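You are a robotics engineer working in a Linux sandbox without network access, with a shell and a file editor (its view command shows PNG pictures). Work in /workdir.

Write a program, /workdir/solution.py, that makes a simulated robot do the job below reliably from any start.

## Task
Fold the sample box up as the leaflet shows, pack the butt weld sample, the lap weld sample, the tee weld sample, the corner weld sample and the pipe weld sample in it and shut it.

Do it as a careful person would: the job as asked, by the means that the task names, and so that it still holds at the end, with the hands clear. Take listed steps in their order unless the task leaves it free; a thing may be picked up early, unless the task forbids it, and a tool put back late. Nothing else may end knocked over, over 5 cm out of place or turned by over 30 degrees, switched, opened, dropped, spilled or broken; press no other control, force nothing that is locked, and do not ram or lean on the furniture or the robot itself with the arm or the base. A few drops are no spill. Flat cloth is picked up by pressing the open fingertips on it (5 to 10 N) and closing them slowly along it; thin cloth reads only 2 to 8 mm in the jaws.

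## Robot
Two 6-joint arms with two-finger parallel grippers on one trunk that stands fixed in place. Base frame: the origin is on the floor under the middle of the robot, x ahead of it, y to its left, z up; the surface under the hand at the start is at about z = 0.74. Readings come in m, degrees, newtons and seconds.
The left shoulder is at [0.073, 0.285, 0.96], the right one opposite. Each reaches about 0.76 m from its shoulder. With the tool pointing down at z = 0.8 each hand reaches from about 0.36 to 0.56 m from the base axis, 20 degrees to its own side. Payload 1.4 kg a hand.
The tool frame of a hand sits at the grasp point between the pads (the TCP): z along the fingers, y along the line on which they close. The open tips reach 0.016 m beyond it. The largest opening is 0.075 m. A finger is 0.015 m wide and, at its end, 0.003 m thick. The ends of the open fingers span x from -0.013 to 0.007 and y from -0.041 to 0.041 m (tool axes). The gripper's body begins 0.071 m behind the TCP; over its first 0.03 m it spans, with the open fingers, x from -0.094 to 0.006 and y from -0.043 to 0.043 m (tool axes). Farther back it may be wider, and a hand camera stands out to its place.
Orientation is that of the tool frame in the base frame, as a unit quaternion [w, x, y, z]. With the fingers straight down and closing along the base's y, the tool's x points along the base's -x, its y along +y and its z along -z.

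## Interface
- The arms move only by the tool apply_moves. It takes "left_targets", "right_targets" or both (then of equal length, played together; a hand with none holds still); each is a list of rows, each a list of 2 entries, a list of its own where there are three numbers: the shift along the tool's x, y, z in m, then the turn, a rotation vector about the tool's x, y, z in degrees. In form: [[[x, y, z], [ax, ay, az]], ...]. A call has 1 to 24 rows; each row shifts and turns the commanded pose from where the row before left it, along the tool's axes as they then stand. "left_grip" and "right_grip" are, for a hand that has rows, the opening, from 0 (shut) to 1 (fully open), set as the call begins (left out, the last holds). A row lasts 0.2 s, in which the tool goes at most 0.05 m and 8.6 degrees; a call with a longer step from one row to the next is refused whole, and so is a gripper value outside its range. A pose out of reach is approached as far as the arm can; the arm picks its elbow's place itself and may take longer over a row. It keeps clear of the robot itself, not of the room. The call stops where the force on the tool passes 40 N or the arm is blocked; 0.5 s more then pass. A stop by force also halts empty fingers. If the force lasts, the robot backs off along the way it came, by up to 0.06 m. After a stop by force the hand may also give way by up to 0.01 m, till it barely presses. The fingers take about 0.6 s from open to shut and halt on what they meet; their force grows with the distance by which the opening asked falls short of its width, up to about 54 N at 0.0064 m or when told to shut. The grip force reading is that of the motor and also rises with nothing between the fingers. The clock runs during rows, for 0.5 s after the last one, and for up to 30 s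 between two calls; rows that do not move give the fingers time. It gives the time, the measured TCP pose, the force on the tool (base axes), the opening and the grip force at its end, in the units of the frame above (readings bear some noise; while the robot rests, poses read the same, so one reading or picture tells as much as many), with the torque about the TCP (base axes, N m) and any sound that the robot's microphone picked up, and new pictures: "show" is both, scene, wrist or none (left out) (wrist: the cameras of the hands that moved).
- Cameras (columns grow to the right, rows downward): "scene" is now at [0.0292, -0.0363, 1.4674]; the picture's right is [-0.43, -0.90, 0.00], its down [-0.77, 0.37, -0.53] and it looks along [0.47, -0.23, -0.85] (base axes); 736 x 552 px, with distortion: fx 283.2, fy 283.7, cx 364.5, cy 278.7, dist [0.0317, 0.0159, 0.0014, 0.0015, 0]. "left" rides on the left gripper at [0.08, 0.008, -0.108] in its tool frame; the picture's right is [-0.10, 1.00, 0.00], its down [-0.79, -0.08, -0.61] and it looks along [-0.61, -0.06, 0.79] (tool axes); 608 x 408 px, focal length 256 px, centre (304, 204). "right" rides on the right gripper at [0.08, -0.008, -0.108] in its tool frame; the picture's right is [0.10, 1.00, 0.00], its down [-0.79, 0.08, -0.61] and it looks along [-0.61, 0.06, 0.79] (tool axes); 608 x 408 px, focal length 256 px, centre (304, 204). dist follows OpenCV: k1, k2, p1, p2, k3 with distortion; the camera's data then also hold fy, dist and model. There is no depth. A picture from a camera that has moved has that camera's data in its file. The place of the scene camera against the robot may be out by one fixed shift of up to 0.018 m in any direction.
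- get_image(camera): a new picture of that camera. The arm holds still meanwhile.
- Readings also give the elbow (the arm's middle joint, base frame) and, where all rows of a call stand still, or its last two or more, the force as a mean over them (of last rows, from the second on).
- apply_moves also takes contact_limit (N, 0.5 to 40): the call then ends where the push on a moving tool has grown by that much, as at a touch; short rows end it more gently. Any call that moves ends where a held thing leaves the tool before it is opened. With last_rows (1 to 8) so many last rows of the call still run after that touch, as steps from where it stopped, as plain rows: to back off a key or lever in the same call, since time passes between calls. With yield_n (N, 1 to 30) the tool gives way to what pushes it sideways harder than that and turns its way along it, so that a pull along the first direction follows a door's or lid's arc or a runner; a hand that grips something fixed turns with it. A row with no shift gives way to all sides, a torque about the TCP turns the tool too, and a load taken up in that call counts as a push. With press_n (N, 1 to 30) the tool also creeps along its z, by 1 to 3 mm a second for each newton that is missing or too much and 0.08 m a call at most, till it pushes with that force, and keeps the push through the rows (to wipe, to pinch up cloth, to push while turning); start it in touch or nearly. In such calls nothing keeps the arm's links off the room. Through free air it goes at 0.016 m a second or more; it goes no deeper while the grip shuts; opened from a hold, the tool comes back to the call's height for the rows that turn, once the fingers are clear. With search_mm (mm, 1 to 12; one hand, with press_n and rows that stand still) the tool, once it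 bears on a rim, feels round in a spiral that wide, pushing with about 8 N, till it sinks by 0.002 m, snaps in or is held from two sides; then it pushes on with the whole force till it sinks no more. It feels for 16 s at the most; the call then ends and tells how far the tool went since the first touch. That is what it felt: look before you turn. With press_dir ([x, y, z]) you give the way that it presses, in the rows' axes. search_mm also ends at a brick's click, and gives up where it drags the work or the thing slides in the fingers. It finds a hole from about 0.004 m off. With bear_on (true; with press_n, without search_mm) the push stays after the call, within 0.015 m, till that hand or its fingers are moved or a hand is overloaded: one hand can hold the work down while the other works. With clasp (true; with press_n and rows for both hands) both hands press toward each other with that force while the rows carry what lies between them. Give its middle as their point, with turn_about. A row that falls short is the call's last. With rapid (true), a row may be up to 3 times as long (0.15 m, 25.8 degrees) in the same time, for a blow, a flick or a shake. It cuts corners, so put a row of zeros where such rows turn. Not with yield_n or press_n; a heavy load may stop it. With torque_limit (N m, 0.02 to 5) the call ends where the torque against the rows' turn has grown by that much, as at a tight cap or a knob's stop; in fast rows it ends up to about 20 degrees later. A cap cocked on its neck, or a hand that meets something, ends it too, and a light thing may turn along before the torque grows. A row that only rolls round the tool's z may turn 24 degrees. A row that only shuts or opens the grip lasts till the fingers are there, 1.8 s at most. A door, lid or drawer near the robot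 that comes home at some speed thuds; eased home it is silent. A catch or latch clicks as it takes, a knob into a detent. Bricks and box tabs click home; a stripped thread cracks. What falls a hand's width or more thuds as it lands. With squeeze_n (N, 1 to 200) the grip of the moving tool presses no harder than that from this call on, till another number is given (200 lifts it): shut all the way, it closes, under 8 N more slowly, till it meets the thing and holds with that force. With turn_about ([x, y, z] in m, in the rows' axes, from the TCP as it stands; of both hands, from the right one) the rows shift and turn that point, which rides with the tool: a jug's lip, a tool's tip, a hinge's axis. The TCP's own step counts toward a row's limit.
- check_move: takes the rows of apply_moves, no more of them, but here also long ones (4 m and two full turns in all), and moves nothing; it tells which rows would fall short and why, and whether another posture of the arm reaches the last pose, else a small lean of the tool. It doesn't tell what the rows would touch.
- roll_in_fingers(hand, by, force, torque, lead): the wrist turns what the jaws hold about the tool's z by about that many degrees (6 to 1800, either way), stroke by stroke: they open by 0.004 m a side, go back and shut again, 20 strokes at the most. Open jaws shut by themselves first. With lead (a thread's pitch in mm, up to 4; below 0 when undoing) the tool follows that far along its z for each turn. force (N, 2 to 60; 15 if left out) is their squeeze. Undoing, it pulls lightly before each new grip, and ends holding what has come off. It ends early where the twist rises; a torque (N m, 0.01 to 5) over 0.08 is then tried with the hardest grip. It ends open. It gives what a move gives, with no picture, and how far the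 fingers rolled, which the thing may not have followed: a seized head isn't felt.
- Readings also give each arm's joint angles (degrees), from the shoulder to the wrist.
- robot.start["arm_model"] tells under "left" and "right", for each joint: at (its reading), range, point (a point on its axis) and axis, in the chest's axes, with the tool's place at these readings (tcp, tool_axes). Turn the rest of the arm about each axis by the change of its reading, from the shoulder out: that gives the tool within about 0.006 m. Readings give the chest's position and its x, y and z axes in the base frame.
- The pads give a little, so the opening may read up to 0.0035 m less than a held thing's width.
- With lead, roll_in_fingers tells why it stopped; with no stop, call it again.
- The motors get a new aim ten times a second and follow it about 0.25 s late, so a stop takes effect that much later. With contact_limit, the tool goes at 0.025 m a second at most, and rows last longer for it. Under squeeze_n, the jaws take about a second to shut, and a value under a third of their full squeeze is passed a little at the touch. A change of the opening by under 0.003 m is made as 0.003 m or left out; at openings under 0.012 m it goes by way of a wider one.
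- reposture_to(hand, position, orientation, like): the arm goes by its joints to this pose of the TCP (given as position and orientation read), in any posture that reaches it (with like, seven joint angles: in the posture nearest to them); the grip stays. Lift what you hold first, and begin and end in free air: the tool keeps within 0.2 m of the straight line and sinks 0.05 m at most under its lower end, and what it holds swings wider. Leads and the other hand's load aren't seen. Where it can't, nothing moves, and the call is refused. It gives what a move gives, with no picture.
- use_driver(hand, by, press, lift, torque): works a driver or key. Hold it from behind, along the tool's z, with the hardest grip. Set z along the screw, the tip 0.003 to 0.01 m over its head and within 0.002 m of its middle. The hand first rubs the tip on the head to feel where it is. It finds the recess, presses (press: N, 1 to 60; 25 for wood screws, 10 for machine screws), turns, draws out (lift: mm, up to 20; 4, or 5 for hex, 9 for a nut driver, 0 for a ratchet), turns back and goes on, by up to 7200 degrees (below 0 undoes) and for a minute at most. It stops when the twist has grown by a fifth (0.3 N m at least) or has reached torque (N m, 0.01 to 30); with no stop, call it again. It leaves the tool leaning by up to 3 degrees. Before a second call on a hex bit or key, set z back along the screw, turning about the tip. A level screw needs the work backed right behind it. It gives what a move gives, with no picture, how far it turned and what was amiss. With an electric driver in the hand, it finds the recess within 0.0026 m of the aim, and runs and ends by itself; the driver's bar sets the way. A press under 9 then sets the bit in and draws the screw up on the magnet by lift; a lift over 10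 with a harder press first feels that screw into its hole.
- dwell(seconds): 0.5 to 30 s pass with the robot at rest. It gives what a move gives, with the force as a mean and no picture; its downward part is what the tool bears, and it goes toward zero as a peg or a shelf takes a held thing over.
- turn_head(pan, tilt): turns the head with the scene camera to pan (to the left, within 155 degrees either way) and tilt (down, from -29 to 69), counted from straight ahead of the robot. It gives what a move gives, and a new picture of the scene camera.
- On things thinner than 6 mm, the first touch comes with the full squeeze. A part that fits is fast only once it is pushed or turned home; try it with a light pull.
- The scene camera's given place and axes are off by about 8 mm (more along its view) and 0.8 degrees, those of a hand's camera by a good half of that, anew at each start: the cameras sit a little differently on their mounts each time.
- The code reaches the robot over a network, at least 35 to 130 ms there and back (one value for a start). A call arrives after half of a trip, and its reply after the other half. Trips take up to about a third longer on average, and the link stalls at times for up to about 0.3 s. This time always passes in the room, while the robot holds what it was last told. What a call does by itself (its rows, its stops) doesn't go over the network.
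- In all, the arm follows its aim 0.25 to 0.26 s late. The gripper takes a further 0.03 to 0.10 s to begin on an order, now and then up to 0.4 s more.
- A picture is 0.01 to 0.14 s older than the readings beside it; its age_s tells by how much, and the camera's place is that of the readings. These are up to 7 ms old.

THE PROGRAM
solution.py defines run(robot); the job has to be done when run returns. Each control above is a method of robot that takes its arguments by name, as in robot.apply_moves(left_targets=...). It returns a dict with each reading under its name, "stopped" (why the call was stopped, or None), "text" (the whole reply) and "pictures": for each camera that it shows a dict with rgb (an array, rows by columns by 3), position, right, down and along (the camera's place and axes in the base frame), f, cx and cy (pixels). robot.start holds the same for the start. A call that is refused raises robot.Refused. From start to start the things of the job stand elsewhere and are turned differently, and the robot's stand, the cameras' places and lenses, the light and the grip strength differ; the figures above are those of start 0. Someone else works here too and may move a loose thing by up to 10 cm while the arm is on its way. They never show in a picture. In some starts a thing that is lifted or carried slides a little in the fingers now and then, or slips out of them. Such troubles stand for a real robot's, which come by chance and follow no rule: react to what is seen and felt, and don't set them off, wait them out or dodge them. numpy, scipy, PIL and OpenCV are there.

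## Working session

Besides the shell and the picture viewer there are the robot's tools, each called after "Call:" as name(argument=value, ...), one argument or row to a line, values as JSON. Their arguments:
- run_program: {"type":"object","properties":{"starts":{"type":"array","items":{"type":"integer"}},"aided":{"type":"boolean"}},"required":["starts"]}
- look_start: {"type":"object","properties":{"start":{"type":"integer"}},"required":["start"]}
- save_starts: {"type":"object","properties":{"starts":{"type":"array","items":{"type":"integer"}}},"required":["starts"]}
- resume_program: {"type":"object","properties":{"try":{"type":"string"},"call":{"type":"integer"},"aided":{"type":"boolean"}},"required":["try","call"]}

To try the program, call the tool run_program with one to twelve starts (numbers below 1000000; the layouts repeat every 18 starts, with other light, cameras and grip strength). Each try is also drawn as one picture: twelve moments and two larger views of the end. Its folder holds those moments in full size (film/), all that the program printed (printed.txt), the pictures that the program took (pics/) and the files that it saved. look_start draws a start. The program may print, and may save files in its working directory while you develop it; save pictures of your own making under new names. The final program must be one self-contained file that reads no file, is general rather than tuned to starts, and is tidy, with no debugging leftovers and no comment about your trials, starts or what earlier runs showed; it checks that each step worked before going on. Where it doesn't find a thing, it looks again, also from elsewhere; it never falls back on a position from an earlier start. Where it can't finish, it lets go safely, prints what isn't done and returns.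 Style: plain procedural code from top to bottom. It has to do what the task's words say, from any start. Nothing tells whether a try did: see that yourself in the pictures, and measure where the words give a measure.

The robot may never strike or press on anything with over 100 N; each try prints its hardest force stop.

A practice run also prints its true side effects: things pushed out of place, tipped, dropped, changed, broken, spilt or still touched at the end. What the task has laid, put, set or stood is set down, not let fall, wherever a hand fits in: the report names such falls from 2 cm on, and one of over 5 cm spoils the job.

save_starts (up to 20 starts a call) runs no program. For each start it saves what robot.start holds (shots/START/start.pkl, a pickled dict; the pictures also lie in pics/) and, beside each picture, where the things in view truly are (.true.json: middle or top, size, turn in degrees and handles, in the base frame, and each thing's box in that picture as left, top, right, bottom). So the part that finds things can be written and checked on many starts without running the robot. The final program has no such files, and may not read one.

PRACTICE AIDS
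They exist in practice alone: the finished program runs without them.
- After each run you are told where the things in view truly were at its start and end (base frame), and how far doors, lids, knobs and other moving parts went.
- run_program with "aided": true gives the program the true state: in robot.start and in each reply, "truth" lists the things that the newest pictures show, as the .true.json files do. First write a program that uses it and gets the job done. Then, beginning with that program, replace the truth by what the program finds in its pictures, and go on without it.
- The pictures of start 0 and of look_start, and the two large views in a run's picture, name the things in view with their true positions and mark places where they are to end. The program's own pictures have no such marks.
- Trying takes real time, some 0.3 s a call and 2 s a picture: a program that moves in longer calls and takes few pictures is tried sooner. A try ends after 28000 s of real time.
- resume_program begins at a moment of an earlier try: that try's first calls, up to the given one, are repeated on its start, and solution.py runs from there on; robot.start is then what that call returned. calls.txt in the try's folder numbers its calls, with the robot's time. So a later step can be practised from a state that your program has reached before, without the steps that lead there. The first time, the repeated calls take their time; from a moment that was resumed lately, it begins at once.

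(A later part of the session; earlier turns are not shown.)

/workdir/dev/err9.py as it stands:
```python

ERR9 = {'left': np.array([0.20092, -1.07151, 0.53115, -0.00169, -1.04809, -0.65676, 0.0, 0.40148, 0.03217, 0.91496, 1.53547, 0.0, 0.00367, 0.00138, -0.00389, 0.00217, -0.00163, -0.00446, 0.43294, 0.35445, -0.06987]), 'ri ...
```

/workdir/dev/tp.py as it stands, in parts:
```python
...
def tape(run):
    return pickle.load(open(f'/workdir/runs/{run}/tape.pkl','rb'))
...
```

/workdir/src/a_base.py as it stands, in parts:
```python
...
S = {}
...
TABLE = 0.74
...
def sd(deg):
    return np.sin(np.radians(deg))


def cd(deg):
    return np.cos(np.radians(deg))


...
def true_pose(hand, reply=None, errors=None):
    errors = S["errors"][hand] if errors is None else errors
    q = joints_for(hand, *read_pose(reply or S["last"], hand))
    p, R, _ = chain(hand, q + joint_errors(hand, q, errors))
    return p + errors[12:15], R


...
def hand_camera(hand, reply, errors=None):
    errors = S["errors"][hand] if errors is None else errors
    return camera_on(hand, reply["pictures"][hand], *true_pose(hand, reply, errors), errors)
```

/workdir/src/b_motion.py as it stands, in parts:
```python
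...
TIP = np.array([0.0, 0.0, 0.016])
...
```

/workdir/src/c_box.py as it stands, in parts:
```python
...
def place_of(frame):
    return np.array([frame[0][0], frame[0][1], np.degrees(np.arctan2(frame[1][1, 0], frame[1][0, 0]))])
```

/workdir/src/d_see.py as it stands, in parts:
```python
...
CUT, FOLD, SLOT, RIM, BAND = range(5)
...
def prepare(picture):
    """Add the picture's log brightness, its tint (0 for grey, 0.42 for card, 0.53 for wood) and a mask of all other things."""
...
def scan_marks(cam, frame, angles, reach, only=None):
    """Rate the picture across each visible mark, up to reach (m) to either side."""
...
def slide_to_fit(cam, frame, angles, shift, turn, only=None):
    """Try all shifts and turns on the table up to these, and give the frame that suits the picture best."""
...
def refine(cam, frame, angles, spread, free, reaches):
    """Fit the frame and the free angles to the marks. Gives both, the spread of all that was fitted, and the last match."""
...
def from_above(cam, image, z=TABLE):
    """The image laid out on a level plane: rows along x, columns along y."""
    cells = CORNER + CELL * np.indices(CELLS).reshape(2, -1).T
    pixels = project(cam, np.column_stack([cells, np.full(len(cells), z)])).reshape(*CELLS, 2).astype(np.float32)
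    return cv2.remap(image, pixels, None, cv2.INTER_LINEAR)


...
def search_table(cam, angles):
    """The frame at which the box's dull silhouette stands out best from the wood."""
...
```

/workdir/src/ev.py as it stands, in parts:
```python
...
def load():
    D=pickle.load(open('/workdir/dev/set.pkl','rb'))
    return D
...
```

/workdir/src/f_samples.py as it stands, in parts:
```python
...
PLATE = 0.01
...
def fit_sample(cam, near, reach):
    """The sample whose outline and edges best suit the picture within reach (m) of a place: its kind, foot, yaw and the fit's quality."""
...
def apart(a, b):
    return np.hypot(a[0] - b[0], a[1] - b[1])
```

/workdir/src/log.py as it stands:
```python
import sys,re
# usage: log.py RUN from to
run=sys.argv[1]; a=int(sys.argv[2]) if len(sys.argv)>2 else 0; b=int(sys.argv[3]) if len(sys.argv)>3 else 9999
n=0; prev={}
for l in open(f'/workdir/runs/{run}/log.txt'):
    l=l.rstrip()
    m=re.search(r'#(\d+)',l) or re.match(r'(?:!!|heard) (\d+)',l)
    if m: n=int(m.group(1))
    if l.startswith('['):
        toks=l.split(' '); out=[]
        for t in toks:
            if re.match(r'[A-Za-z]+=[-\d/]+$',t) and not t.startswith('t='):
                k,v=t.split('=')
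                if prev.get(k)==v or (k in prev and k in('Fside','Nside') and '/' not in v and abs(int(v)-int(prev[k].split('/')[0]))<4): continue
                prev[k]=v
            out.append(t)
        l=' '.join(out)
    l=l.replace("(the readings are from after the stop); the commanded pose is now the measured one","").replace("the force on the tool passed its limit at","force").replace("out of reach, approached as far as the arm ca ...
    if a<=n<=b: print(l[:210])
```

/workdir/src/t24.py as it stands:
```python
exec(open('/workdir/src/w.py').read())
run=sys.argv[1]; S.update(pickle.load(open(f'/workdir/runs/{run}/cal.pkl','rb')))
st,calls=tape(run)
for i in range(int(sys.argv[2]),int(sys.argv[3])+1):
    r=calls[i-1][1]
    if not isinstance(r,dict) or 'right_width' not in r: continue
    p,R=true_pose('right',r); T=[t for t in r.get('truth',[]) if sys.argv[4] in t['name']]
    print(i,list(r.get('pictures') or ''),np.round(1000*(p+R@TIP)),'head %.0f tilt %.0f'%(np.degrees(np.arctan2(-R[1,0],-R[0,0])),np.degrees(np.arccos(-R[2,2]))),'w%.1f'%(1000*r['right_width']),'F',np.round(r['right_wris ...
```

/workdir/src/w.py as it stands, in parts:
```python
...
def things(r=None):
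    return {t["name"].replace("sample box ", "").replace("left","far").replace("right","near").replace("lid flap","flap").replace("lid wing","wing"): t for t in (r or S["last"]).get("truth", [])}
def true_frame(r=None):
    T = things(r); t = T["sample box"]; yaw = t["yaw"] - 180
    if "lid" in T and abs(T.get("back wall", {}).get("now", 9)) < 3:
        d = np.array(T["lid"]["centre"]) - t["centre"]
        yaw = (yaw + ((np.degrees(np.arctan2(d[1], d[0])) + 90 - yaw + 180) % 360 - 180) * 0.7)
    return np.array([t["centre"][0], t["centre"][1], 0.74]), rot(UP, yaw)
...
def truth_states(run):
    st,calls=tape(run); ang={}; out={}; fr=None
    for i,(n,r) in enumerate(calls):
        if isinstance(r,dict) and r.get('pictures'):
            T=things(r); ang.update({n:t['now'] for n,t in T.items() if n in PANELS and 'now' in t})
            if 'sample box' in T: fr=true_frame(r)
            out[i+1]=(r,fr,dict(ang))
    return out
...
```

```bash
cd /workdir/src; python3 t24.py 062_start0 339 362 butt | cut -c1-140; python3 t24.py 062_start0 578 588 butt | cut -c1-140; python3 t24.py 062_start35 351 362 butt| cut -c1-140; cat f_samples.py
```

```text
339 [] [ 670. -454.  811.] head -32 tilt 44 w74.8 F [1. 0. 1.] [(array([ 723., -484.,  748.]), 0)]
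340 ['right'] [ 670. -454.  811.] head -32 tilt 44 w74.8 F [ 0. -1.  1.] [(array([ 723., -484.,  748.]), 0)]
341 ['right'] [ 665. -440.  813.] head -42 tilt 45 w74.8 F [-1.  1. -1.] [(array([ 723., -484.,  748.]), 0)]
342 [] [ 686. -459.  777.] head -42 tilt 44 w74.8 F [-4.  2. -0.] [(array([ 723., -484.,  748.]), 0)]
343 [] [ 705. -471.  740.] head -42 tilt 44 w74.8 F [-2.  1.  0.] [(array([ 723., -484.,  748.]), 0)]
344 [] [ 702. -471.  737.] head -41 tilt 44 w18.8 F [-2.  0. -0.] [(array([ 723., -484.,  748.]), 0)]
345 [] [ 702. -471.  737.] head -41 tilt 44 w0.0 F [-1.  0. -0.] [(array([ 723., -484.,  748.]), 0)]
346 [] [ 705. -472.  765.] head -41 tilt 44 w0.0 F [-0.  0. -2.] [(array([ 723., -484.,  748.]), 0)]
347 [] [ 702. -471.  759.] head -41 tilt 44 w22.1 F [-1.  1.  1.] [(array([ 723., -484.,  748.]), 0)]
348 [] [ 670. -448.  807.] head -40 tilt 42 w22.1 F [3. 0. 0.] [(array([ 723., -484.,  748.]), 0)]
349 [] [ 274. -331.  936.] head -1 tilt 1 w22.1 F [1. 1. 1.] [(array([ 723., -484.,  748.]), 0)]
350 [] [ 268. -329.  936.] head 0 tilt 0 w22.1 F [ 1. -0.  2.] [(array([ 723., -484.,  748.]), 0)]
351 [] [ 268. -330.  933.] head 0 tilt 1 w22.1 F [-1. -1.  0.] [(array([ 723., -484.,  748.]), 0)]
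353 ['right'] [248. -29. 908.] head -3 tilt 15 w22.1 F [ 0. -1. -2.] [(array([ 723., -484.,  748.]), 0)]
354 ['right'] [340.  76. 873.] head 90 tilt 23 w22.1 F [-2. -1.  0.] [(array([ 723., -484.,  748.]), 0)]
355 ['right'] [ 284. -300.  978.] head -0 tilt 1 w75.0 F [-1.  0. -1.] [(array([ 723., -484.,  748.]), 0)]
356 ['right'] [ 382. -300.  959.] head -0 tilt 7 w75.0 F [-1.  0. -1.] [(array([ 723., -484.,  748.]), 0)]
357 ['right'] [ 503. -300.  940.] head 0 tilt 16 w75.0 F [-2. -0. -1.] [(array([ 723., -484.,  748.]), 0)]
358 ['right'] [ 604. -299.  934.] head -0 tilt 28 w75.0 F [-3.  0. -2.] [(array([ 723., -484.,  748.]), 0)]
359 ['right'] [ 666. -470.  811.] head -12 tilt 45 w75.0 F [ 0. -1.  0.] [(array([ 723., -484.,  748.]), 0)]
360 ['right'] [ 665. -445.  819.] head -42 tilt 45 w75.0 F [-3.  0.  0.] [(array([ 723., -484.,  748.]), 0)]
361 ['right'] [ 671. -434.  818.] head -42 tilt 45 w75.0 F [-3. -0. -1.] [(array([ 723., -484.,  748.]), 0)]
362 [] [ 691. -455.  780.] head -42 tilt 45 w75.0 F [-4.  0.  0.] [(array([ 723., -484.,  748.]), 0)]
578 [] [ 738. -450.  789.] head -107 tilt 56 w0.0 F [-2.  2.  0.] [(array([ 750., -456.,  748.]), 0)]
579 [] [ 736. -449.  751.] head -107 tilt 55 w0.0 F [-3. -0.  1.] [(array([ 750., -456.,  748.]), 0)]
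580 [] [ 656. -428.  737.] head -107 tilt 54 w0.0 F [ 4. -1.  1.] [(array([ 746., -455.,  748.]), 0)]
581 [] [ 646. -420.  855.] head -106 tilt 57 w0.0 F [ 0. -0. -1.] [(array([ 746., -455.,  748.]), 0)]
582 ['right'] [ 619. -418.  818.] head -12 tilt 45 w75.0 F [-3.  0.  1.] [(array([ 746., -455.,  748.]), 0)]
583 ['right'] [ 682. -437.  825.] head -8 tilt 45 w75.0 F [-4.  2. -0.] [(array([ 746., -455.,  748.]), 0)]
584 ['right'] [ 678. -448.  813.] head -6 tilt 45 w75.0 F [-2.  1.  1.] [(array([ 746., -455.,  748.]), 0)]
585 [] [ 707. -452.  777.] head -6 tilt 45 w75.0 F [-3.  1.  0.] [(array([ 746., -455.,  748.]), 0)]
586 [] [ 734. -456.  748.] head -6 tilt 46 w75.0 F [0. 0. 1.] [(array([ 746., -455.,  748.]), 0)]
587 [] [ 729. -454.  737.] head -6 tilt 45 w27.7 F [-0.  1. -1.] [(array([ 754., -457.,  748.]), 0)]
588 [] [ 720. -452.  753.] head -6 tilt 43 w27.7 F [-1. -1. -2.] [(array([ 744., -455.,  762.]), 2)]
351 ['right'] [345.  81. 876.] head 90 tilt 24 w46.0 F [-2. -1. -0.] [(array([ 454., -405.,  756.]), 18)]
352 [] [ 433. -315.  883.] head -64 tilt 41 w75.0 F [-3. -1.  0.] [(array([ 454., -405.,  756.]), 18)]
353 ['right'] [ 437. -352.  817.] head -82 tilt 44 w75.0 F [0. 0. 1.] [(array([ 454., -405.,  756.]), 18)]
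354 ['right'] [ 442. -349.  827.] head -90 tilt 35 w75.0 F [-2. -0. -0.] [(array([ 454., -405.,  756.]), 18)]
355 ['right'] [ 447. -348.  818.] head -92 tilt 44 w75.0 F [-2. -1.  0.] [(array([ 454., -405.,  756.]), 18)]
356 ['right'] [ 449. -348.  825.] head -91 tilt 35 w75.0 F [ 2.  1. -1.] [(array([ 454., -405.,  756.]), 18)]
357 ['right'] [ 448. -349.  819.] head -91 tilt 44 w75.0 F [-2. -0.  1.] [(array([ 454., -405.,  756.]), 18)]
358 [] [ 448. -369.  783.] head -96 tilt 41 w75.0 F [-1.  0.  0.] [(array([ 454., -405.,  756.]), 18)]
359 [] [ 447. -387.  753.] head -96 tilt 40 w75.0 F [0. 2. 6.] [(array([ 454., -405.,  756.]), 18)]
360 [] [ 445. -388.  754.] head -95 tilt 40 w11.6 F [-1.  1.  1.] [(array([ 454., -422.,  751.]), 17)]
361 [] [ 445. -388.  754.] head -95 tilt 40 w0.0 F [0. 2. 1.] [(array([ 454., -422.,  751.]), 17)]
362 [] [ 445. -388.  753.] head -95 tilt 40 w0.0 F [-0.  2.  2.] [(array([ 454., -422.,  751.]), 17)]


def block(along, across, up):
    """Corners (m) of a block's foot and of its top."""
    ring = [(along[0], across[0]), (along[1], across[0]), (along[1], across[1]), (along[0], across[1])]
    return np.array([[(x, y, z) for x, y in ring] for z in up]) / 1000


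def drum(radius, up):
    return np.array([[(radius * cd(a), radius * sd(a), z) for a in range(0, 360, 20)] for z in up]) / 1000


# Each sample as upright parts from the bottom up (x along its length), and the turn after which it looks the same.
SAMPLES = {
    "butt": ([block((-25, 25), (-14, 14), (0, 14)), block((-2.5, 2.5), (-11, 11), (15, 15))], 180),
    "lap": ([block((-24, 24), (-18, 18), (0, 7)), block((-6, 24), (-18, 18), (7, 15))], 360),
    "tee": ([block((-25, 25), (-18, 18), (0, 4)), block((-25, 25), (-2, 2), (4, 24))], 180),
    "corner": ([block((-25, 25), (-14, 14), (0, 4)), block((-25, 25), (10, 14), (4, 24))], 360),
    "pipe": ([drum(17, (0, 24)), drum(13, (24, 24))], 1)}
PLATE = 0.01


def steel_in(cam, span):
    """From 1 where the picture is dark and grey like a sample to -1 elsewhere; span is a sample's length in pixels."""
    red = cv2.GaussianBlur(cam["rgb"][..., 0].astype(np.float32), (0, 0), 0.7)
    shade = red / (cv2.morphologyEx(red, cv2.MORPH_CLOSE, np.ones((int(1.4 * span) | 1,) * 2)) + 1)
    grey = np.maximum((0.27 - cam["tint"]) / 0.08, (0.38 - shade) / 0.1)
    steel = np.clip(np.minimum((0.77 - shade) / 0.1, grey), -1, 1)
    disc = cv2.getStructuringElement(cv2.MORPH_ELLIPSE, (max(3, int(span / 8) | 1),) * 2)
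    return cv2.morphologyEx(cv2.morphologyEx(steel, cv2.MORPH_CLOSE, disc), cv2.MORPH_OPEN, disc)


def fit_sample(cam, near, reach):
    """The sample whose outline and edges best suit the picture within reach (m) of a place: its kind, foot, yaw and the fit's quality."""
    foot = np.array([near[0], near[1], TABLE + PLATE / 2])
    scale = cam["f"] / ((foot - cam["position"]) @ cam["along"])
    half, slack = int(0.05 * scale), int(reach * scale) + 1
    middle = project(cam, foot + 0.01 * UP)[0].round()
    steel, light, tint = (cv2.getRectSubPix(image, (2 * (half + slack) + 1,) * 2, tuple(middle)) for image in (steel_in(cam, 0.05 * scale), cam["log"], cam["tint"]))
    edges = np.tanh(np.linalg.norm(np.gradient(cv2.GaussianBlur(light, (0, 0), 0.8)) + np.gradient(0.5 * tint), axis=0) / 0.06)
    window = np.dstack([steel, cv2.GaussianBlur(edges, (0, 0), 0.8)]).astype(np.float32)
    rim = cv2.getStructuringElement(cv2.MORPH_ELLIPSE, (2 * max(2, round(0.005 * scale)) + 1,) * 2)

    def trial(kind, yaw):
        faces = np.zeros((2 * half + 1,) * 2, np.uint8)
        for k, part in enumerate(SAMPLES[kind][0]):
            pixels = np.int32(16 * (project(cam, foot + part @ rot(UP, yaw).T) - middle + half))
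            cv2.fillConvexPoly(faces, cv2.convexHull(pixels), 2 * k + 1, shift=4)
            cv2.fillConvexPoly(faces, pixels[len(pixels) // 2:], 2 * k + 2, shift=4)
        body, lines = faces > 0, faces > cv2.erode(faces, np.ones((3, 3)))
        ring = (cv2.dilate(faces, rim) > 0) & ~body
        plain = (body | ring) & ~lines
        template = np.dstack([0.35 * (body / body.sum() - ring / ring.sum()), lines / lines.sum() - plain / plain.sum()])
        _, quality, _, corner = cv2.minMaxLoc(cv2.matchTemplate(window, template.astype(np.float32), cv2.TM_CCORR))
        return quality, kind, yaw, corner

    quality, kind, yaw, corner = max(trial(kind, yaw) for kind in SAMPLES for yaw in range(0, SAMPLES[kind][1], 6))
    pixel = project(cam, foot + 0.01 * UP)[0] + corner - slack
    around = on_plane(cam, pixel, foot[2] + 0.01) + [[0.03 * cd(a), 0.03 * sd(a), -0.008] for a in range(0, 360, 10)]
    around = project(cam, around[around[:, 1] >= min(S["table_edge"] + 0.012, around[:, 1].max())])
    rise = PLATE * np.clip(2 * np.mean(map_coordinates(cam["tint"], around.T[::-1], order=0, mode="nearest") < 0.22) - 0.3, 0, 1)
    return dict(kind=kind, foot=on_plane(cam, pixel, TABLE + rise + 0.01)[0] - 0.01 * UP, yaw=yaw, quality=quality)


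def spot_samples(cam):
    """All samples that stand out in this picture of the hand's camera."""
    steel = from_above(cam, steel_in(cam, 0.05 * cam["f"] / (cam["position"][2] - TABLE)) + 1, TABLE + 0.015)
    blobs = cv2.GaussianBlur(steel, (0, 0), 3) - cv2.GaussianBlur(steel, (0, 0), 10)
    peaks = np.argwhere((blobs > 0.55) & (blobs == cv2.dilate(blobs, np.ones((15, 15)))))
    found = []
    for x, y in CORNER + CELL * peaks:
        column, row = project(cam, [x, y, TABLE + 0.015])[0]
        in_clear = 12 < column < 596 and 10 < row < (165 if 90 < column < 520 else 300)
        if in_clear and 0.17 < x < 0.9 and y > S["table_edge"]:
            found.append(fit_sample(cam, (x, y), 0.02))
    return [sample for sample in found if sample["quality"] > 0.42 and sample["foot"][1] > S["table_edge"]]


def map_ground(cam):
    """Note where this picture shows wood or card and where the light plate, and how far the table reaches to the right."""
    warm = (cam["tint"] > 0.33) & (cam["tint"] < 0.8)
    light = (cam["tint"] < 0.2) & (cam["rgb"][..., 0] > 0.65 * np.median(cam["rgb"][..., 0][warm]))
    S["wood"] |= from_above(cam, warm.astype(np.uint8)) > 0
    S["plate"] |= from_above(cam, light.astype(np.uint8), TABLE + PLATE) > 0
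    band = S["wood"][round((0.2 - CORNER[0]) / CELL):round((0.7 - CORNER[0]) / CELL)]
    S["table_edge"] = CORNER[1] + CELL * np.argmax(band.sum(0) > 25)


def leaning(tip, heading, tilt, back=0):
    """An aim with the jaws closing level, the fingers leaning toward heading and their lowest corner at tip."""
    ahead = np.array([cd(heading), sd(heading), 0])
    R = axes(ahead * sd(tilt) - UP * cd(tilt), -ahead)
    return np.asarray(tip) - R @ (TIP + [0.005, 0, back]), R


def sweep_for_samples(heading):
    """Look over the table with the right hand's camera, going outward along heading. Gives the samples, the clearest first."""
    cams = []
    for reach, height, tilt in ((0.22, 0.98, 0), (0.32, 0.96, 7), (0.44, 0.94, 16), (0.54, 0.93, 28)):
        tip = [0.06 + max(reach * cd(heading), 0.2), -0.3 + reach * sd(heading), height]
        r = go(right=leaning(tip, heading, tilt), grips={"right": 1}, show="wrist", rest=3)
        prepare(r["pictures"]["right"])
        cams.append(hand_camera("right", r))
        map_ground(cams[-1])
    found = []
    for sample in sorted((sample for cam in cams for sample in spot_samples(cam)), key=lambda sample: -sample["quality"]):
        if all(apart(sample["foot"], other["foot"]) > 0.035 for other in found):
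            found.append(sample)
    return found


def apart(a, b):
    return np.hypot(a[0] - b[0], a[1] - b[1])
```

```bash
cd /workdir/src; cat > t27.py <<'E'
exec(open('/workdir/src/w.py').read())
import re
rows=[]
for run in sorted(os.listdir('/workdir/runs')):
    if run[:3] not in ('061','062') : continue
    try: S.update(pickle.load(open(f'/workdir/runs/{run}/cal.pkl','rb'))); st,calls=tape(run)
    except Exception as e: continue
    log=open(f'/workdir/runs/{run}/log.txt').read()
    m=re.search(r'\[cal\].*err=\((-?\d+),(-?\d+)',log); g=np.array([int(m[1]),int(m[2])])/1000
    S['table_edge']=float(re.search(r'edge (-[\d.]+)',log)[1])
    cnt={}
    for i,(n,r) in enumerate(calls):
        if i<30 or not isinstance(r,dict) or 'right' not in (r.get('pictures') or {}) or r['right_width']<0.073: continue
        p,R=true_pose('right',r); tip=p+R@TIP
        if tip[2]>0.86: continue
        aim=tip+0.07*R[:,2]
        T=[t for t in r['truth'] if 'weld sample' in t['name'] and apart(t['centre'],aim)<0.04]
        if not T: continue
        t=T[0]; key=t['name']; cnt[key]=cnt.get(key,0)+1
        if cnt[key]>4: continue
        prepare(r['pictures']['right']); cam=hand_camera('right',r)
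        c=np.array(t['centre']); s=fit_sample(cam,c[:2]+g,0.028)
        h=np.degrees(np.arctan2(-R[1,0],-R[0,0])); tilt=np.degrees(np.arccos(-R[2,2]))
        e=s['foot'][:2]-c[:2]-g; a=np.array([cd(h),sd(h)])
        rows.append((run,i+1,key.split()[0],s['kind'],tilt,h,np.hypot(c[0]-.06,c[1]+.3),1000*e@a,1000*e@[-a[1],a[0]],1000*(s['foot'][2]-.74),1000*(c[2]-.74),s['quality']))
    del calls
pickle.dump(rows,open('/tmp/rows.pkl','wb'))
A=np.array([r[4:] for r in rows])
for lo,hi in ((0,15),(15,24),(24,32),(32,40),(40,60)):
    k=(A[:,0]>=lo)&(A[:,0]<hi); print(lo,hi,k.sum(),'along %.1f±%.1f across %.1f±%.1f'%(A[k,3].mean(),A[k,3].std(),A[k,4].mean(),A[k,4].std()))
for r in rows:
    if r[4]>=32: print(r[0][2:],*r[1:4],*['%.0f'%x for x in r[4:6]],'%.2f'%r[6],*['%.0f'%x for x in r[7:11]],'%.2f'%r[11])
E
timeout 570 python3 t27.py
```

```text
0 15 8 along -2.3±1.7 across 0.0±2.6
15 24 96 along -3.1±3.1 across 0.3±1.7
24 32 12 along -5.7±1.7 across 0.4±1.1
32 40 7 along -4.5±3.2 across -0.5±3.4
40 60 25 along -9.7±13.2 across -0.6±4.1
1_start3 343 lap corner 45 -42 0.35 -26 -1 5 16 0.59
1_start3 345 lap corner 44 -41 0.35 -27 1 5 16 0.60
1_start3 361 corner corner 44 -30 0.54 -12 -4 5 19 0.62
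1_start3 375 tee tee 35 -68 0.58 1 2 0 12 0.94
1_start3 376 tee tee 41 -68 0.58 -3 4 0 12 0.91
1_start4 361 pipe lap 46 -30 0.57 2 -3 7 17 0.72
1_start4 404 pipe corner 47 -56 0.58 -13 -15 7 17 0.64
1_start4 405 pipe butt 41 -92 0.58 13 3 4 17 0.63
1_start4 406 pipe butt 44 -83 0.58 15 2 6 17 0.66
1_start7 357 pipe pipe 34 9 0.63 -4 0 1 12 0.80
2_start0 340 butt butt 44 -32 0.69 -23 -1 3 8 0.79
2_start0 341 butt butt 45 -42 0.69 -21 1 4 8 0.80
2_start0 359 butt butt 45 -12 0.69 -24 1 3 8 0.76
2_start0 360 butt butt 45 -42 0.69 -25 -0 4 8 0.83
2_start13 346 corner corner 35 -84 0.47 -2 2 10 22 0.73
2_start2 301 corner corner 44 -104 0.45 5 5 4 19 0.59
2_start2 315 tee tee 45 -14 0.71 -19 0 3 12 0.96
2_start2 321 tee tee 45 -24 0.71 -19 1 3 12 0.92
2_start2 352 tee tee 44 -14 0.71 -17 -0 3 12 0.94
2_start2 363 tee tee 45 -16 0.71 -18 2 3 12 0.92
2_start35 338 tee tee 45 23 0.67 -15 2 0 12 0.86
2_start35 339 tee tee 44 23 0.67 -12 1 0 12 0.87
2_start35 353 butt corner 44 -82 0.41 -15 -7 10 16 0.73
2_start35 354 butt tee 35 -90 0.41 -8 -8 10 16 0.58
2_start35 355 butt corner 44 -92 0.41 -15 -7 10 16 0.79
2_start35 356 butt corner 35 -91 0.41 -9 -3 10 16 0.58
2_start4 348 pipe lap 45 -30 0.57 4 -3 6 17 0.72
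2_start4 349 pipe lap 45 -24 0.57 9 -3 5 17 0.68
2_start4 350 pipe butt 40 -87 0.57 15 2 3 17 0.64
2_start6 333 corner corner 35 -48 0.58 -2 0 0 12 0.89
2_start6 334 corner corner 45 -55 0.58 -2 2 0 12 0.91
2_start8 384 lap lap 34 35 0.61 -6 3 1 8 0.99
```

```bash
cd /workdir/src; cat > t28.py <<'E'
exec(open('/workdir/src/w.py').read())
for run in sys.argv[1:]:
    st,calls=tape(run); last={}; 
    for i,(n,r) in enumerate(calls):
        if not isinstance(r,dict): continue
        T=things(r)
        if 'sample box' in T:
            fr=true_frame(r)
            for k,t in T.items():
                if 'weld sample' in k:
                    u=1000*fr[1].T@(np.array(t['centre'])-fr[0])
                    if abs(u[0])<95 and abs(u[1])<80 and u[2]<40: last[k[:3]]=(u,(t['yaw']-place_of(fr)[2]) if 'yaw' in t else 0,t.get('tilt'),t.get('size'))
    print(run[4:],*[f"{k}({u[0]:.0f},{u[1]:.0f},{u[2]:.0f} y{(y+90)%180-90:.0f} t{tl})" for k,(u,y,tl,sz) in last.items()])
E
python3 t28.py 062_start{2,0,1,4,6,8,10,13,14,27,35}; python3 log.py 062_start2 | grep -E "pick|down"; ls ../runs/062_start2/pics | tail -3
```

```text
start2 pip(46,29,15 y-57 t0) but(-52,38,11 y-7 t0) lap(39,-26,11 y-89 t0) cor(-56,-14,15 y89 t0)
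start0 pip(46,26,15 y-56 t0) cor(-68,33,15 y-90 t0) tee(47,-30,15 y-90 t0) lap(-52,-34,11 y-1 t0) but(-4,30,11 y9 t0)
start1 pip(51,31,15 y-24 t0) tee(-55,34,15 y86 t0) lap(46,-31,11 y-1 t0) but(-44,-34,11 y88 t0) cor(-3,30,15 y0 t0)
start4 cor(44,32,15 y-89 t0) lap(-54,25,11 y0 t0) but(44,-36,11 y2 t0) tee(-55,-28,15 y-90 t0) pip(-8,-8,15 y-72 t0)
start6 but(47,29,11 y0 t0) tee(-52,28,15 y-90 t0) lap(43,-35,11 y-1 t0) cor(-55,-26,15 y-90 t0) pip(-2,2,15 y81 t0)
start8 pip(46,23,15 y-83 t0) cor(-63,18,15 y89 t0) but(54,-39,11 y1 t0) tee(-52,-38,15 y-89 t0) lap(-1,-4,11 y0 t0)
start10 but(46,26,11 y0 t0) pip(-55,26,15 y15 t0) tee(45,-32,15 y-89 t0) lap(-53,-33,11 y-1 t0) cor(-1,-3,15 y-90 t0)
start13 but(49,23,11 y0 t0) tee(-52,33,15 y-89 t0) lap(44,-27,11 y-0 t0) cor(-54,-32,15 y-89 t0) pip(-2,-2,15 y-74 t0)
start14 lap(41,29,11 y1 t0) cor(-57,31,15 y-89 t0) pip(49,-31,15 y-36 t0) but(-59,-33,11 y-1 t0) tee(-4,-28,15 y1 t0)
start27 tee(44,29,15 y-90 t0) cor(-55,29,15 y-89 t0) lap(44,-32,11 y1 t0) pip(-52,-25,15 y-65 t0) but(-0,3,11 y-1 t0)
start35 pip(49,39,15 y-8 t0) lap(-50,33,11 y0 t0) cor(50,-24,15 y89 t0) tee(-47,-24,15 y88 t0)
  pick #265 pipe(383,-352,1,y0,q0.89)~8 {'heading': 350.0, 'tilt': 20.0, 'width': 0.033}
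  down #271 [0.391 0.154 0.743] 88 20
  pick #277 butt(429,-420,4,y144,q0.74)~1 {'heading': 324.0, 'tilt': 20.0, 'width': 0.0279}
  down #284 [0.29  0.157 0.743] 88 18
  pick #291 lap(649,-421,6,y60,q0.82)~11 {'heading': 330.0, 'tilt': 28.0, 'width': 0.0273}
  down #298 [0.392 0.095 0.743] 88 18
  pick #305 corner(443,-548,5,y0,q0.58)~21 {'heading': 270.0, 'tilt': 45.0, 'width': 0.0276}
  down #312 [0.286 0.101 0.743] 88 28
991_right.png
992_right.json
992_right.png
```

```bash
cd /workdir/src; cat > t29.py <<'E'
exec(open('/workdir/src/w.py').read())
def agree2(cam, frame, angles):
    scan = scan_marks(cam, frame, angles, 0.002)
    rating = np.where(abs(scan["offsets"]) <= np.maximum(0.001 * scan["scale"], 0.9)[:, None], scan["rating"], -1).max(1, initial=-1)[scan["clear"]]
    fold=(scan["look"]==FOLD)[scan["clear"]]
    return rating.sum(), rating.sum()/(len(rating)+5), rating.sum()/(len(rating)-0.6*fold.sum()+5)
for run in sys.argv[1:]:
    S.update(pickle.load(open(f'/workdir/runs/{run}/cal.pkl','rb'))); ts=truth_states(run); n=0; lastk=None
    for i,(r,fr,ang) in ts.items():
        if 'scene' not in r['pictures'] or i<250: continue
        key=(round(fr[0][1],2),round(ang.get('lid',0)/10),round(ang.get('back wall',0)/10))
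        if key==lastk: continue
        lastk=key
        cam=prepare(r['pictures']['scene']); R,t=S['scene_fix']
        cam=dict(cam, position=R @ cam["position"] + t, **{k: R @ cam[k] for k in ("right", "down", "along")})
        o=f"{run[4:]} #{i} w{ang['back wall']:.0f} l{ang['lid']:.0f} f{ang['flap']:.0f}:"
        for opt in ({},{'back wall':18,'lid':0},{'back wall':50,'lid':50},{'back wall':88,'lid':92,'flap':86}):
            a={**ang,**opt}; t0=time.time()
            f = slide_to_fit(cam, search_table(cam, a), a, 0.009, 2)
            f = refine(cam, f, a, [0.02, 0.02, 0.0024, 0.16, 0.16, 2], [], (0.005, 0.003, 0.002))[0]
            d=place_of(f)-place_of(fr)
            o+=" | %.0f,%.0f,%.0f %.0f/%.2f/%.2f"%(1000*d[0],1000*d[1],d[2],*agree2(cam,f,a))
        print(o,'%.1fs'%(time.time()-t0),flush=True)
    del ts
E
timeout 570 python3 t29.py 062_start{0,2,4,8,10,15,27,35}
```

```text
start0 #352 w13 l-1 f60: | -1,-0,-0 224/0.44/0.57 | -5,-20,1 79/0.16/0.21 | -5,-23,-1 42/0.12/0.18 | 1,147,1 9/0.03/0.04 0.5s
start2 #345 w19 l-1 f59: | -3,0,-0 289/0.59/0.76 | -3,0,-0 288/0.58/0.76 | 3,-166,0 13/0.03/0.05 | 11,158,0 -6/-0.02/-0.03 0.5s
start4 #395 w88 l95 f85: | 29,-5,2 50/0.15/0.26 | 39,222,-6 -54/-0.12/-0.16 | 168,-303,-8 -48/-0.16/-0.21 | 29,-5,2 50/0.15/0.26 0.5s
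start8 #333 w6 l6 f58: | -6,-1,-1 205/0.41/0.54 | -3,-25,-0 37/0.08/0.10 | 11,-195,2 -4/-0.01/-0.01 | 13,-203,1 -19/-0.05/-0.08 0.6s
start8 #430 w6 l49 f58: | -8,-56,77 23/0.06/0.09 | 21,135,-1 -0/-0.00/-0.00 | -15,-57,75 25/0.07/0.10 | 20,-93,1 26/0.10/0.15 0.5s
start15 #290 w25 l-2 f59: | -0,-4,-0 247/0.50/0.67 | 4,2,0 191/0.38/0.49 | 2,-32,-4 81/0.21/0.32 | 34,-194,-1 67/0.17/0.25 0.5s
start15 #362 w25 l-0 f59: | 15,29,-3 91/0.19/0.26 | -14,-41,1 98/0.22/0.29 | -23,-61,91 35/0.08/0.11 | -15,-41,-0 104/0.28/0.44 0.6s
start35 #370 w21 l-1 f59: | -2,-2,-0 248/0.50/0.65 | -0,-1,-0 241/0.48/0.63 | 10,-191,0 1/0.00/0.00 | 23,-197,-1 24/0.06/0.10 0.6s
```

```bash
cd /workdir/src; cat moved.py; timeout 500 python3 moved.py 062 | cut -c1-220 | head -40
```

```text
exec(open('/workdir/src/w.py').read())
for d in sorted(glob.glob('/workdir/runs/'+sys.argv[1]+'*')):
    run=os.path.basename(d); st,c=tape(run); last={}; out=''
    for i,(n,r) in enumerate([('s',st)]+c):
        if not isinstance(r,dict): continue
        for k,t in things(r).items():
            if k.endswith('weld sample') or k=='sample box':
                p=np.array(t['centre'])
                if k in last and np.linalg.norm(p-last[k][0])>0.02 and 'right_position' in r:
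                    near=min(np.linalg.norm(np.array(q[h+'_position'])-x) for h in HANDS for q,x in ((r,p),(last[k][2],last[k][0])))
                    if near>(0.04 if k!='sample box' else 0.2): out+=f" {k[:6]} #{last[k][1]}-{i} t={r['time_s']:.0f} {last[k][0]}->{p} (hand {near:.2f})"
                if 'right_position' in r: last[k]=(p,i,r)
    print(run,out)
062_start0 
062_start1 
062_start10 
062_start13 
062_start14 
062_start15  sample #347-348 t=860 [0.345 0.133 0.741]->[0.325 0.325 0.741] (hand 0.22) tee we #347-348 t=860 [0.393 0.104 0.755]->[0.363 0.284 0.755] (hand 0.23) corner #347-348 t=860 [0.306 0.164 0.755]->[0.296 0.366 0
062_start2 
062_start27 
062_start35 
062_start4 
062_start6 
062_start8  butt w #406-407 t=1018 [0.41  0.102 0.768]->[0.408 0.149 0.751] (hand 0.12) lap we #406-407 t=1018 [0.355 0.133 0.763]->[0.353 0.185 0.751] (hand 0.10) tee we #406-407 t=1018 [0.306 0.1   0.772]->[0.302 0.15 
```

```bash
cd /workdir/src; timeout 570 python3 moved.py 061 | cut -c1-260; timeout 300 python3 moved.py 058 | cut -c1-260
```

```text
061_start0 
061_start1  lap we #258-259 t=655 [ 0.341 -0.248  0.748]->[ 0.359 -0.229  0.748] (hand 0.14) corner #258-259 t=655 [ 0.27  -0.305  0.752]->[ 0.307 -0.259  0.752] (hand 0.15)
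061_start11 
061_start14 
061_start15 
061_start2 
061_start3 
061_start4 
061_start5 
061_start6 
061_start7 
061_start8 
058_start0 
058_start1 
058_start10 
058_start12 
058_start13 
058_start14 
058_start17 
058_start2 
058_start4 
058_start6 
058_start7 
058_start8 
```

```bash
cd /workdir/src; rm -rf ../src_bak2; cp -r /workdir/src ../src_bak2; cat > e1.py <<'E'
import sys
sys.path.insert(0,'/workdir/src'); from ed import sub
sub('f_samples.py','''    rise = PLATE * np.clip(2 * np.mean(map_coordinates(cam["tint"], around.T[::-1], order=0, mode="nearest") < 0.22) - 0.3, 0, 1)
''','''    wood, plate = (map_coordinates(mask, around.T[::-1], order=0).sum() for mask in ground_in(cam))
    rise = PLATE * np.clip(2 * plate / max(wood + plate, 1) - 0.3, 0, 1)
''')
sub('f_samples.py','''def fit_sample(cam, near, reach):''','''def ground_in(cam):
    """Where the picture shows wood or card, and where the light plate."""
    warm = (cam["tint"] > 0.33) & (cam["tint"] < 0.8)
    light = (cam["tint"] < 0.2) & (cam["rgb"][..., 0] > 0.65 * np.median(cam["rgb"][..., 0][warm]))
    return warm.astype(np.uint8), light.astype(np.uint8)


def fit_sample(cam, near, reach):''')
sub('f_samples.py','''    """Note where this picture shows wood or card and where the light plate, and how far the table reaches to the right."""
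    warm = (cam["tint"] > 0.33) & (cam["tint"] < 0.8)
    light = (cam["tint"] < 0.2) & (cam["rgb"][..., 0] > 0.65 * np.median(cam["rgb"][..., 0][warm]))
    S["wood"] |= from_above(cam, warm.astype(np.uint8)) > 0
    S["plate"] |= from_above(cam, light.astype(np.uint8), TABLE + PLATE) > 0
''','''    """Add this picture to the maps of wood and plate, and note how far the table reaches to the right."""
    wood, plate = ground_in(cam)
    S["wood"] |= from_above(cam, wood) > 0
    S["plate"] |= from_above(cam, plate, TABLE + PLATE) > 0
''')
E
python3 e1.py; timeout 570 python3 t27.py
```

```text
0 15 8 along -2.0±1.8 across 0.0±2.6
15 24 96 along -2.8±3.3 across 0.3±1.7
24 32 12 along -5.0±1.7 across 0.5±1.1
32 40 7 along -4.0±3.3 across -0.5±3.4
40 60 25 along -5.3±13.5 across -0.5±4.2
1_start3 343 lap corner 45 -42 0.35 -18 -0 1 16 0.59
1_start3 345 lap corner 44 -41 0.35 -18 2 1 16 0.60
1_start3 361 corner corner 44 -30 0.54 -10 -4 5 19 0.62
1_start3 375 tee tee 35 -68 0.58 1 2 0 12 0.94
1_start3 376 tee tee 41 -68 0.58 -2 4 0 12 0.91
1_start4 361 pipe lap 46 -30 0.57 16 -3 1 17 0.72
1_start4 404 pipe corner 47 -56 0.58 -9 -15 6 17 0.64
1_start4 405 pipe butt 41 -92 0.58 16 3 2 17 0.63
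1_start4 406 pipe butt 44 -83 0.58 22 3 3 17 0.66
1_start7 357 pipe pipe 34 9 0.63 -2 0 0 12 0.80
2_start0 340 butt butt 44 -32 0.69 -16 -1 0 8 0.79
2_start0 341 butt butt 45 -42 0.69 -14 1 0 8 0.80
2_start0 359 butt butt 45 -12 0.69 -18 1 0 8 0.76
2_start0 360 butt butt 45 -42 0.69 -18 0 0 8 0.83
2_start13 346 corner corner 35 -84 0.47 -2 2 10 22 0.73
2_start2 301 corner corner 44 -104 0.45 4 5 4 19 0.59
2_start2 315 tee tee 45 -14 0.71 -14 1 0 12 0.96
2_start2 321 tee tee 45 -24 0.71 -14 1 0 12 0.92
2_start2 352 tee tee 44 -14 0.71 -12 -0 0 12 0.94
2_start2 363 tee tee 45 -16 0.71 -13 2 0 12 0.92
2_start35 338 tee tee 45 23 0.67 -15 2 0 12 0.86
2_start35 339 tee tee 44 23 0.67 -12 1 0 12 0.87
2_start35 353 butt corner 44 -82 0.41 -15 -7 10 16 0.73
2_start35 354 butt tee 35 -90 0.41 -8 -8 10 16 0.58
2_start35 355 butt corner 44 -92 0.41 -15 -7 10 16 0.79
2_start35 356 butt corner 35 -91 0.41 -9 -3 10 16 0.58
2_start4 348 pipe lap 45 -30 0.57 13 -3 2 17 0.72
2_start4 349 pipe lap 45 -24 0.57 19 -3 1 17 0.68
2_start4 350 pipe butt 40 -87 0.57 14 2 4 17 0.64
2_start6 333 corner corner 35 -48 0.58 -2 0 0 12 0.89
2_start6 334 corner corner 45 -55 0.58 -2 2 0 12 0.91
2_start8 384 lap lap 34 35 0.61 -5 3 0 8 0.99
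```

```bash
cd /workdir/dev; python3 tp.py 062_start4 348r 349r 350r 340s 2>&1 | tail -2 || python3 tp.py 062_start4 348r 349r 350r; python3 tp.py 062_start4 348r 349r 350r 30r; cd ../src; python3 t24.py 062_start4 347 356 pipe
```

```text
347 [] [ 548. -462.  813.] head -30 tilt 44 w75.0 F [ 1. -0.  1.] []
348 ['right'] [ 549. -462.  813.] head -30 tilt 45 w75.0 F [ 1. -1.  1.] [(array([ 600., -490.,  757.]), 21)]
349 ['right'] [ 539. -461.  817.] head -24 tilt 45 w75.0 F [ 1. -1. -1.] [(array([ 600., -490.,  757.]), 21)]
350 ['right'] [ 590. -441.  821.] head -87 tilt 40 w75.0 F [-5. -0. -1.] [(array([ 600., -490.,  757.]), 21)]
351 [] [ 585. -475.  775.] head -81 tilt 44 w57.8 F [ 3.  0. -1.] [(array([ 600., -490.,  757.]), 21)]
352 [] [ 594. -496.  753.] head -82 tilt 45 w57.8 F [-0.  2.  3.] [(array([ 600., -490.,  757.]), 21)]
353 [] [ 595. -498.  757.] head -82 tilt 46 w32.1 F [1. 1. 3.] [(array([ 606., -490.,  754.]), 6)]
354 [] [ 592. -495.  763.] head -81 tilt 44 w32.1 F [ 1.  1. -2.] [(array([ 602., -486.,  757.]), 8)]
355 [] [376. -34. 872.] head 57 tilt 24 w32.1 F [-2. -1. -2.] [(array([380., -39., 872.]), 31)]
356 ['right'] [320.  75. 874.] head 90 tilt 23 w32.1 F [-2. -3. -1.] [(array([328.,  68., 873.]), 31)]
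```

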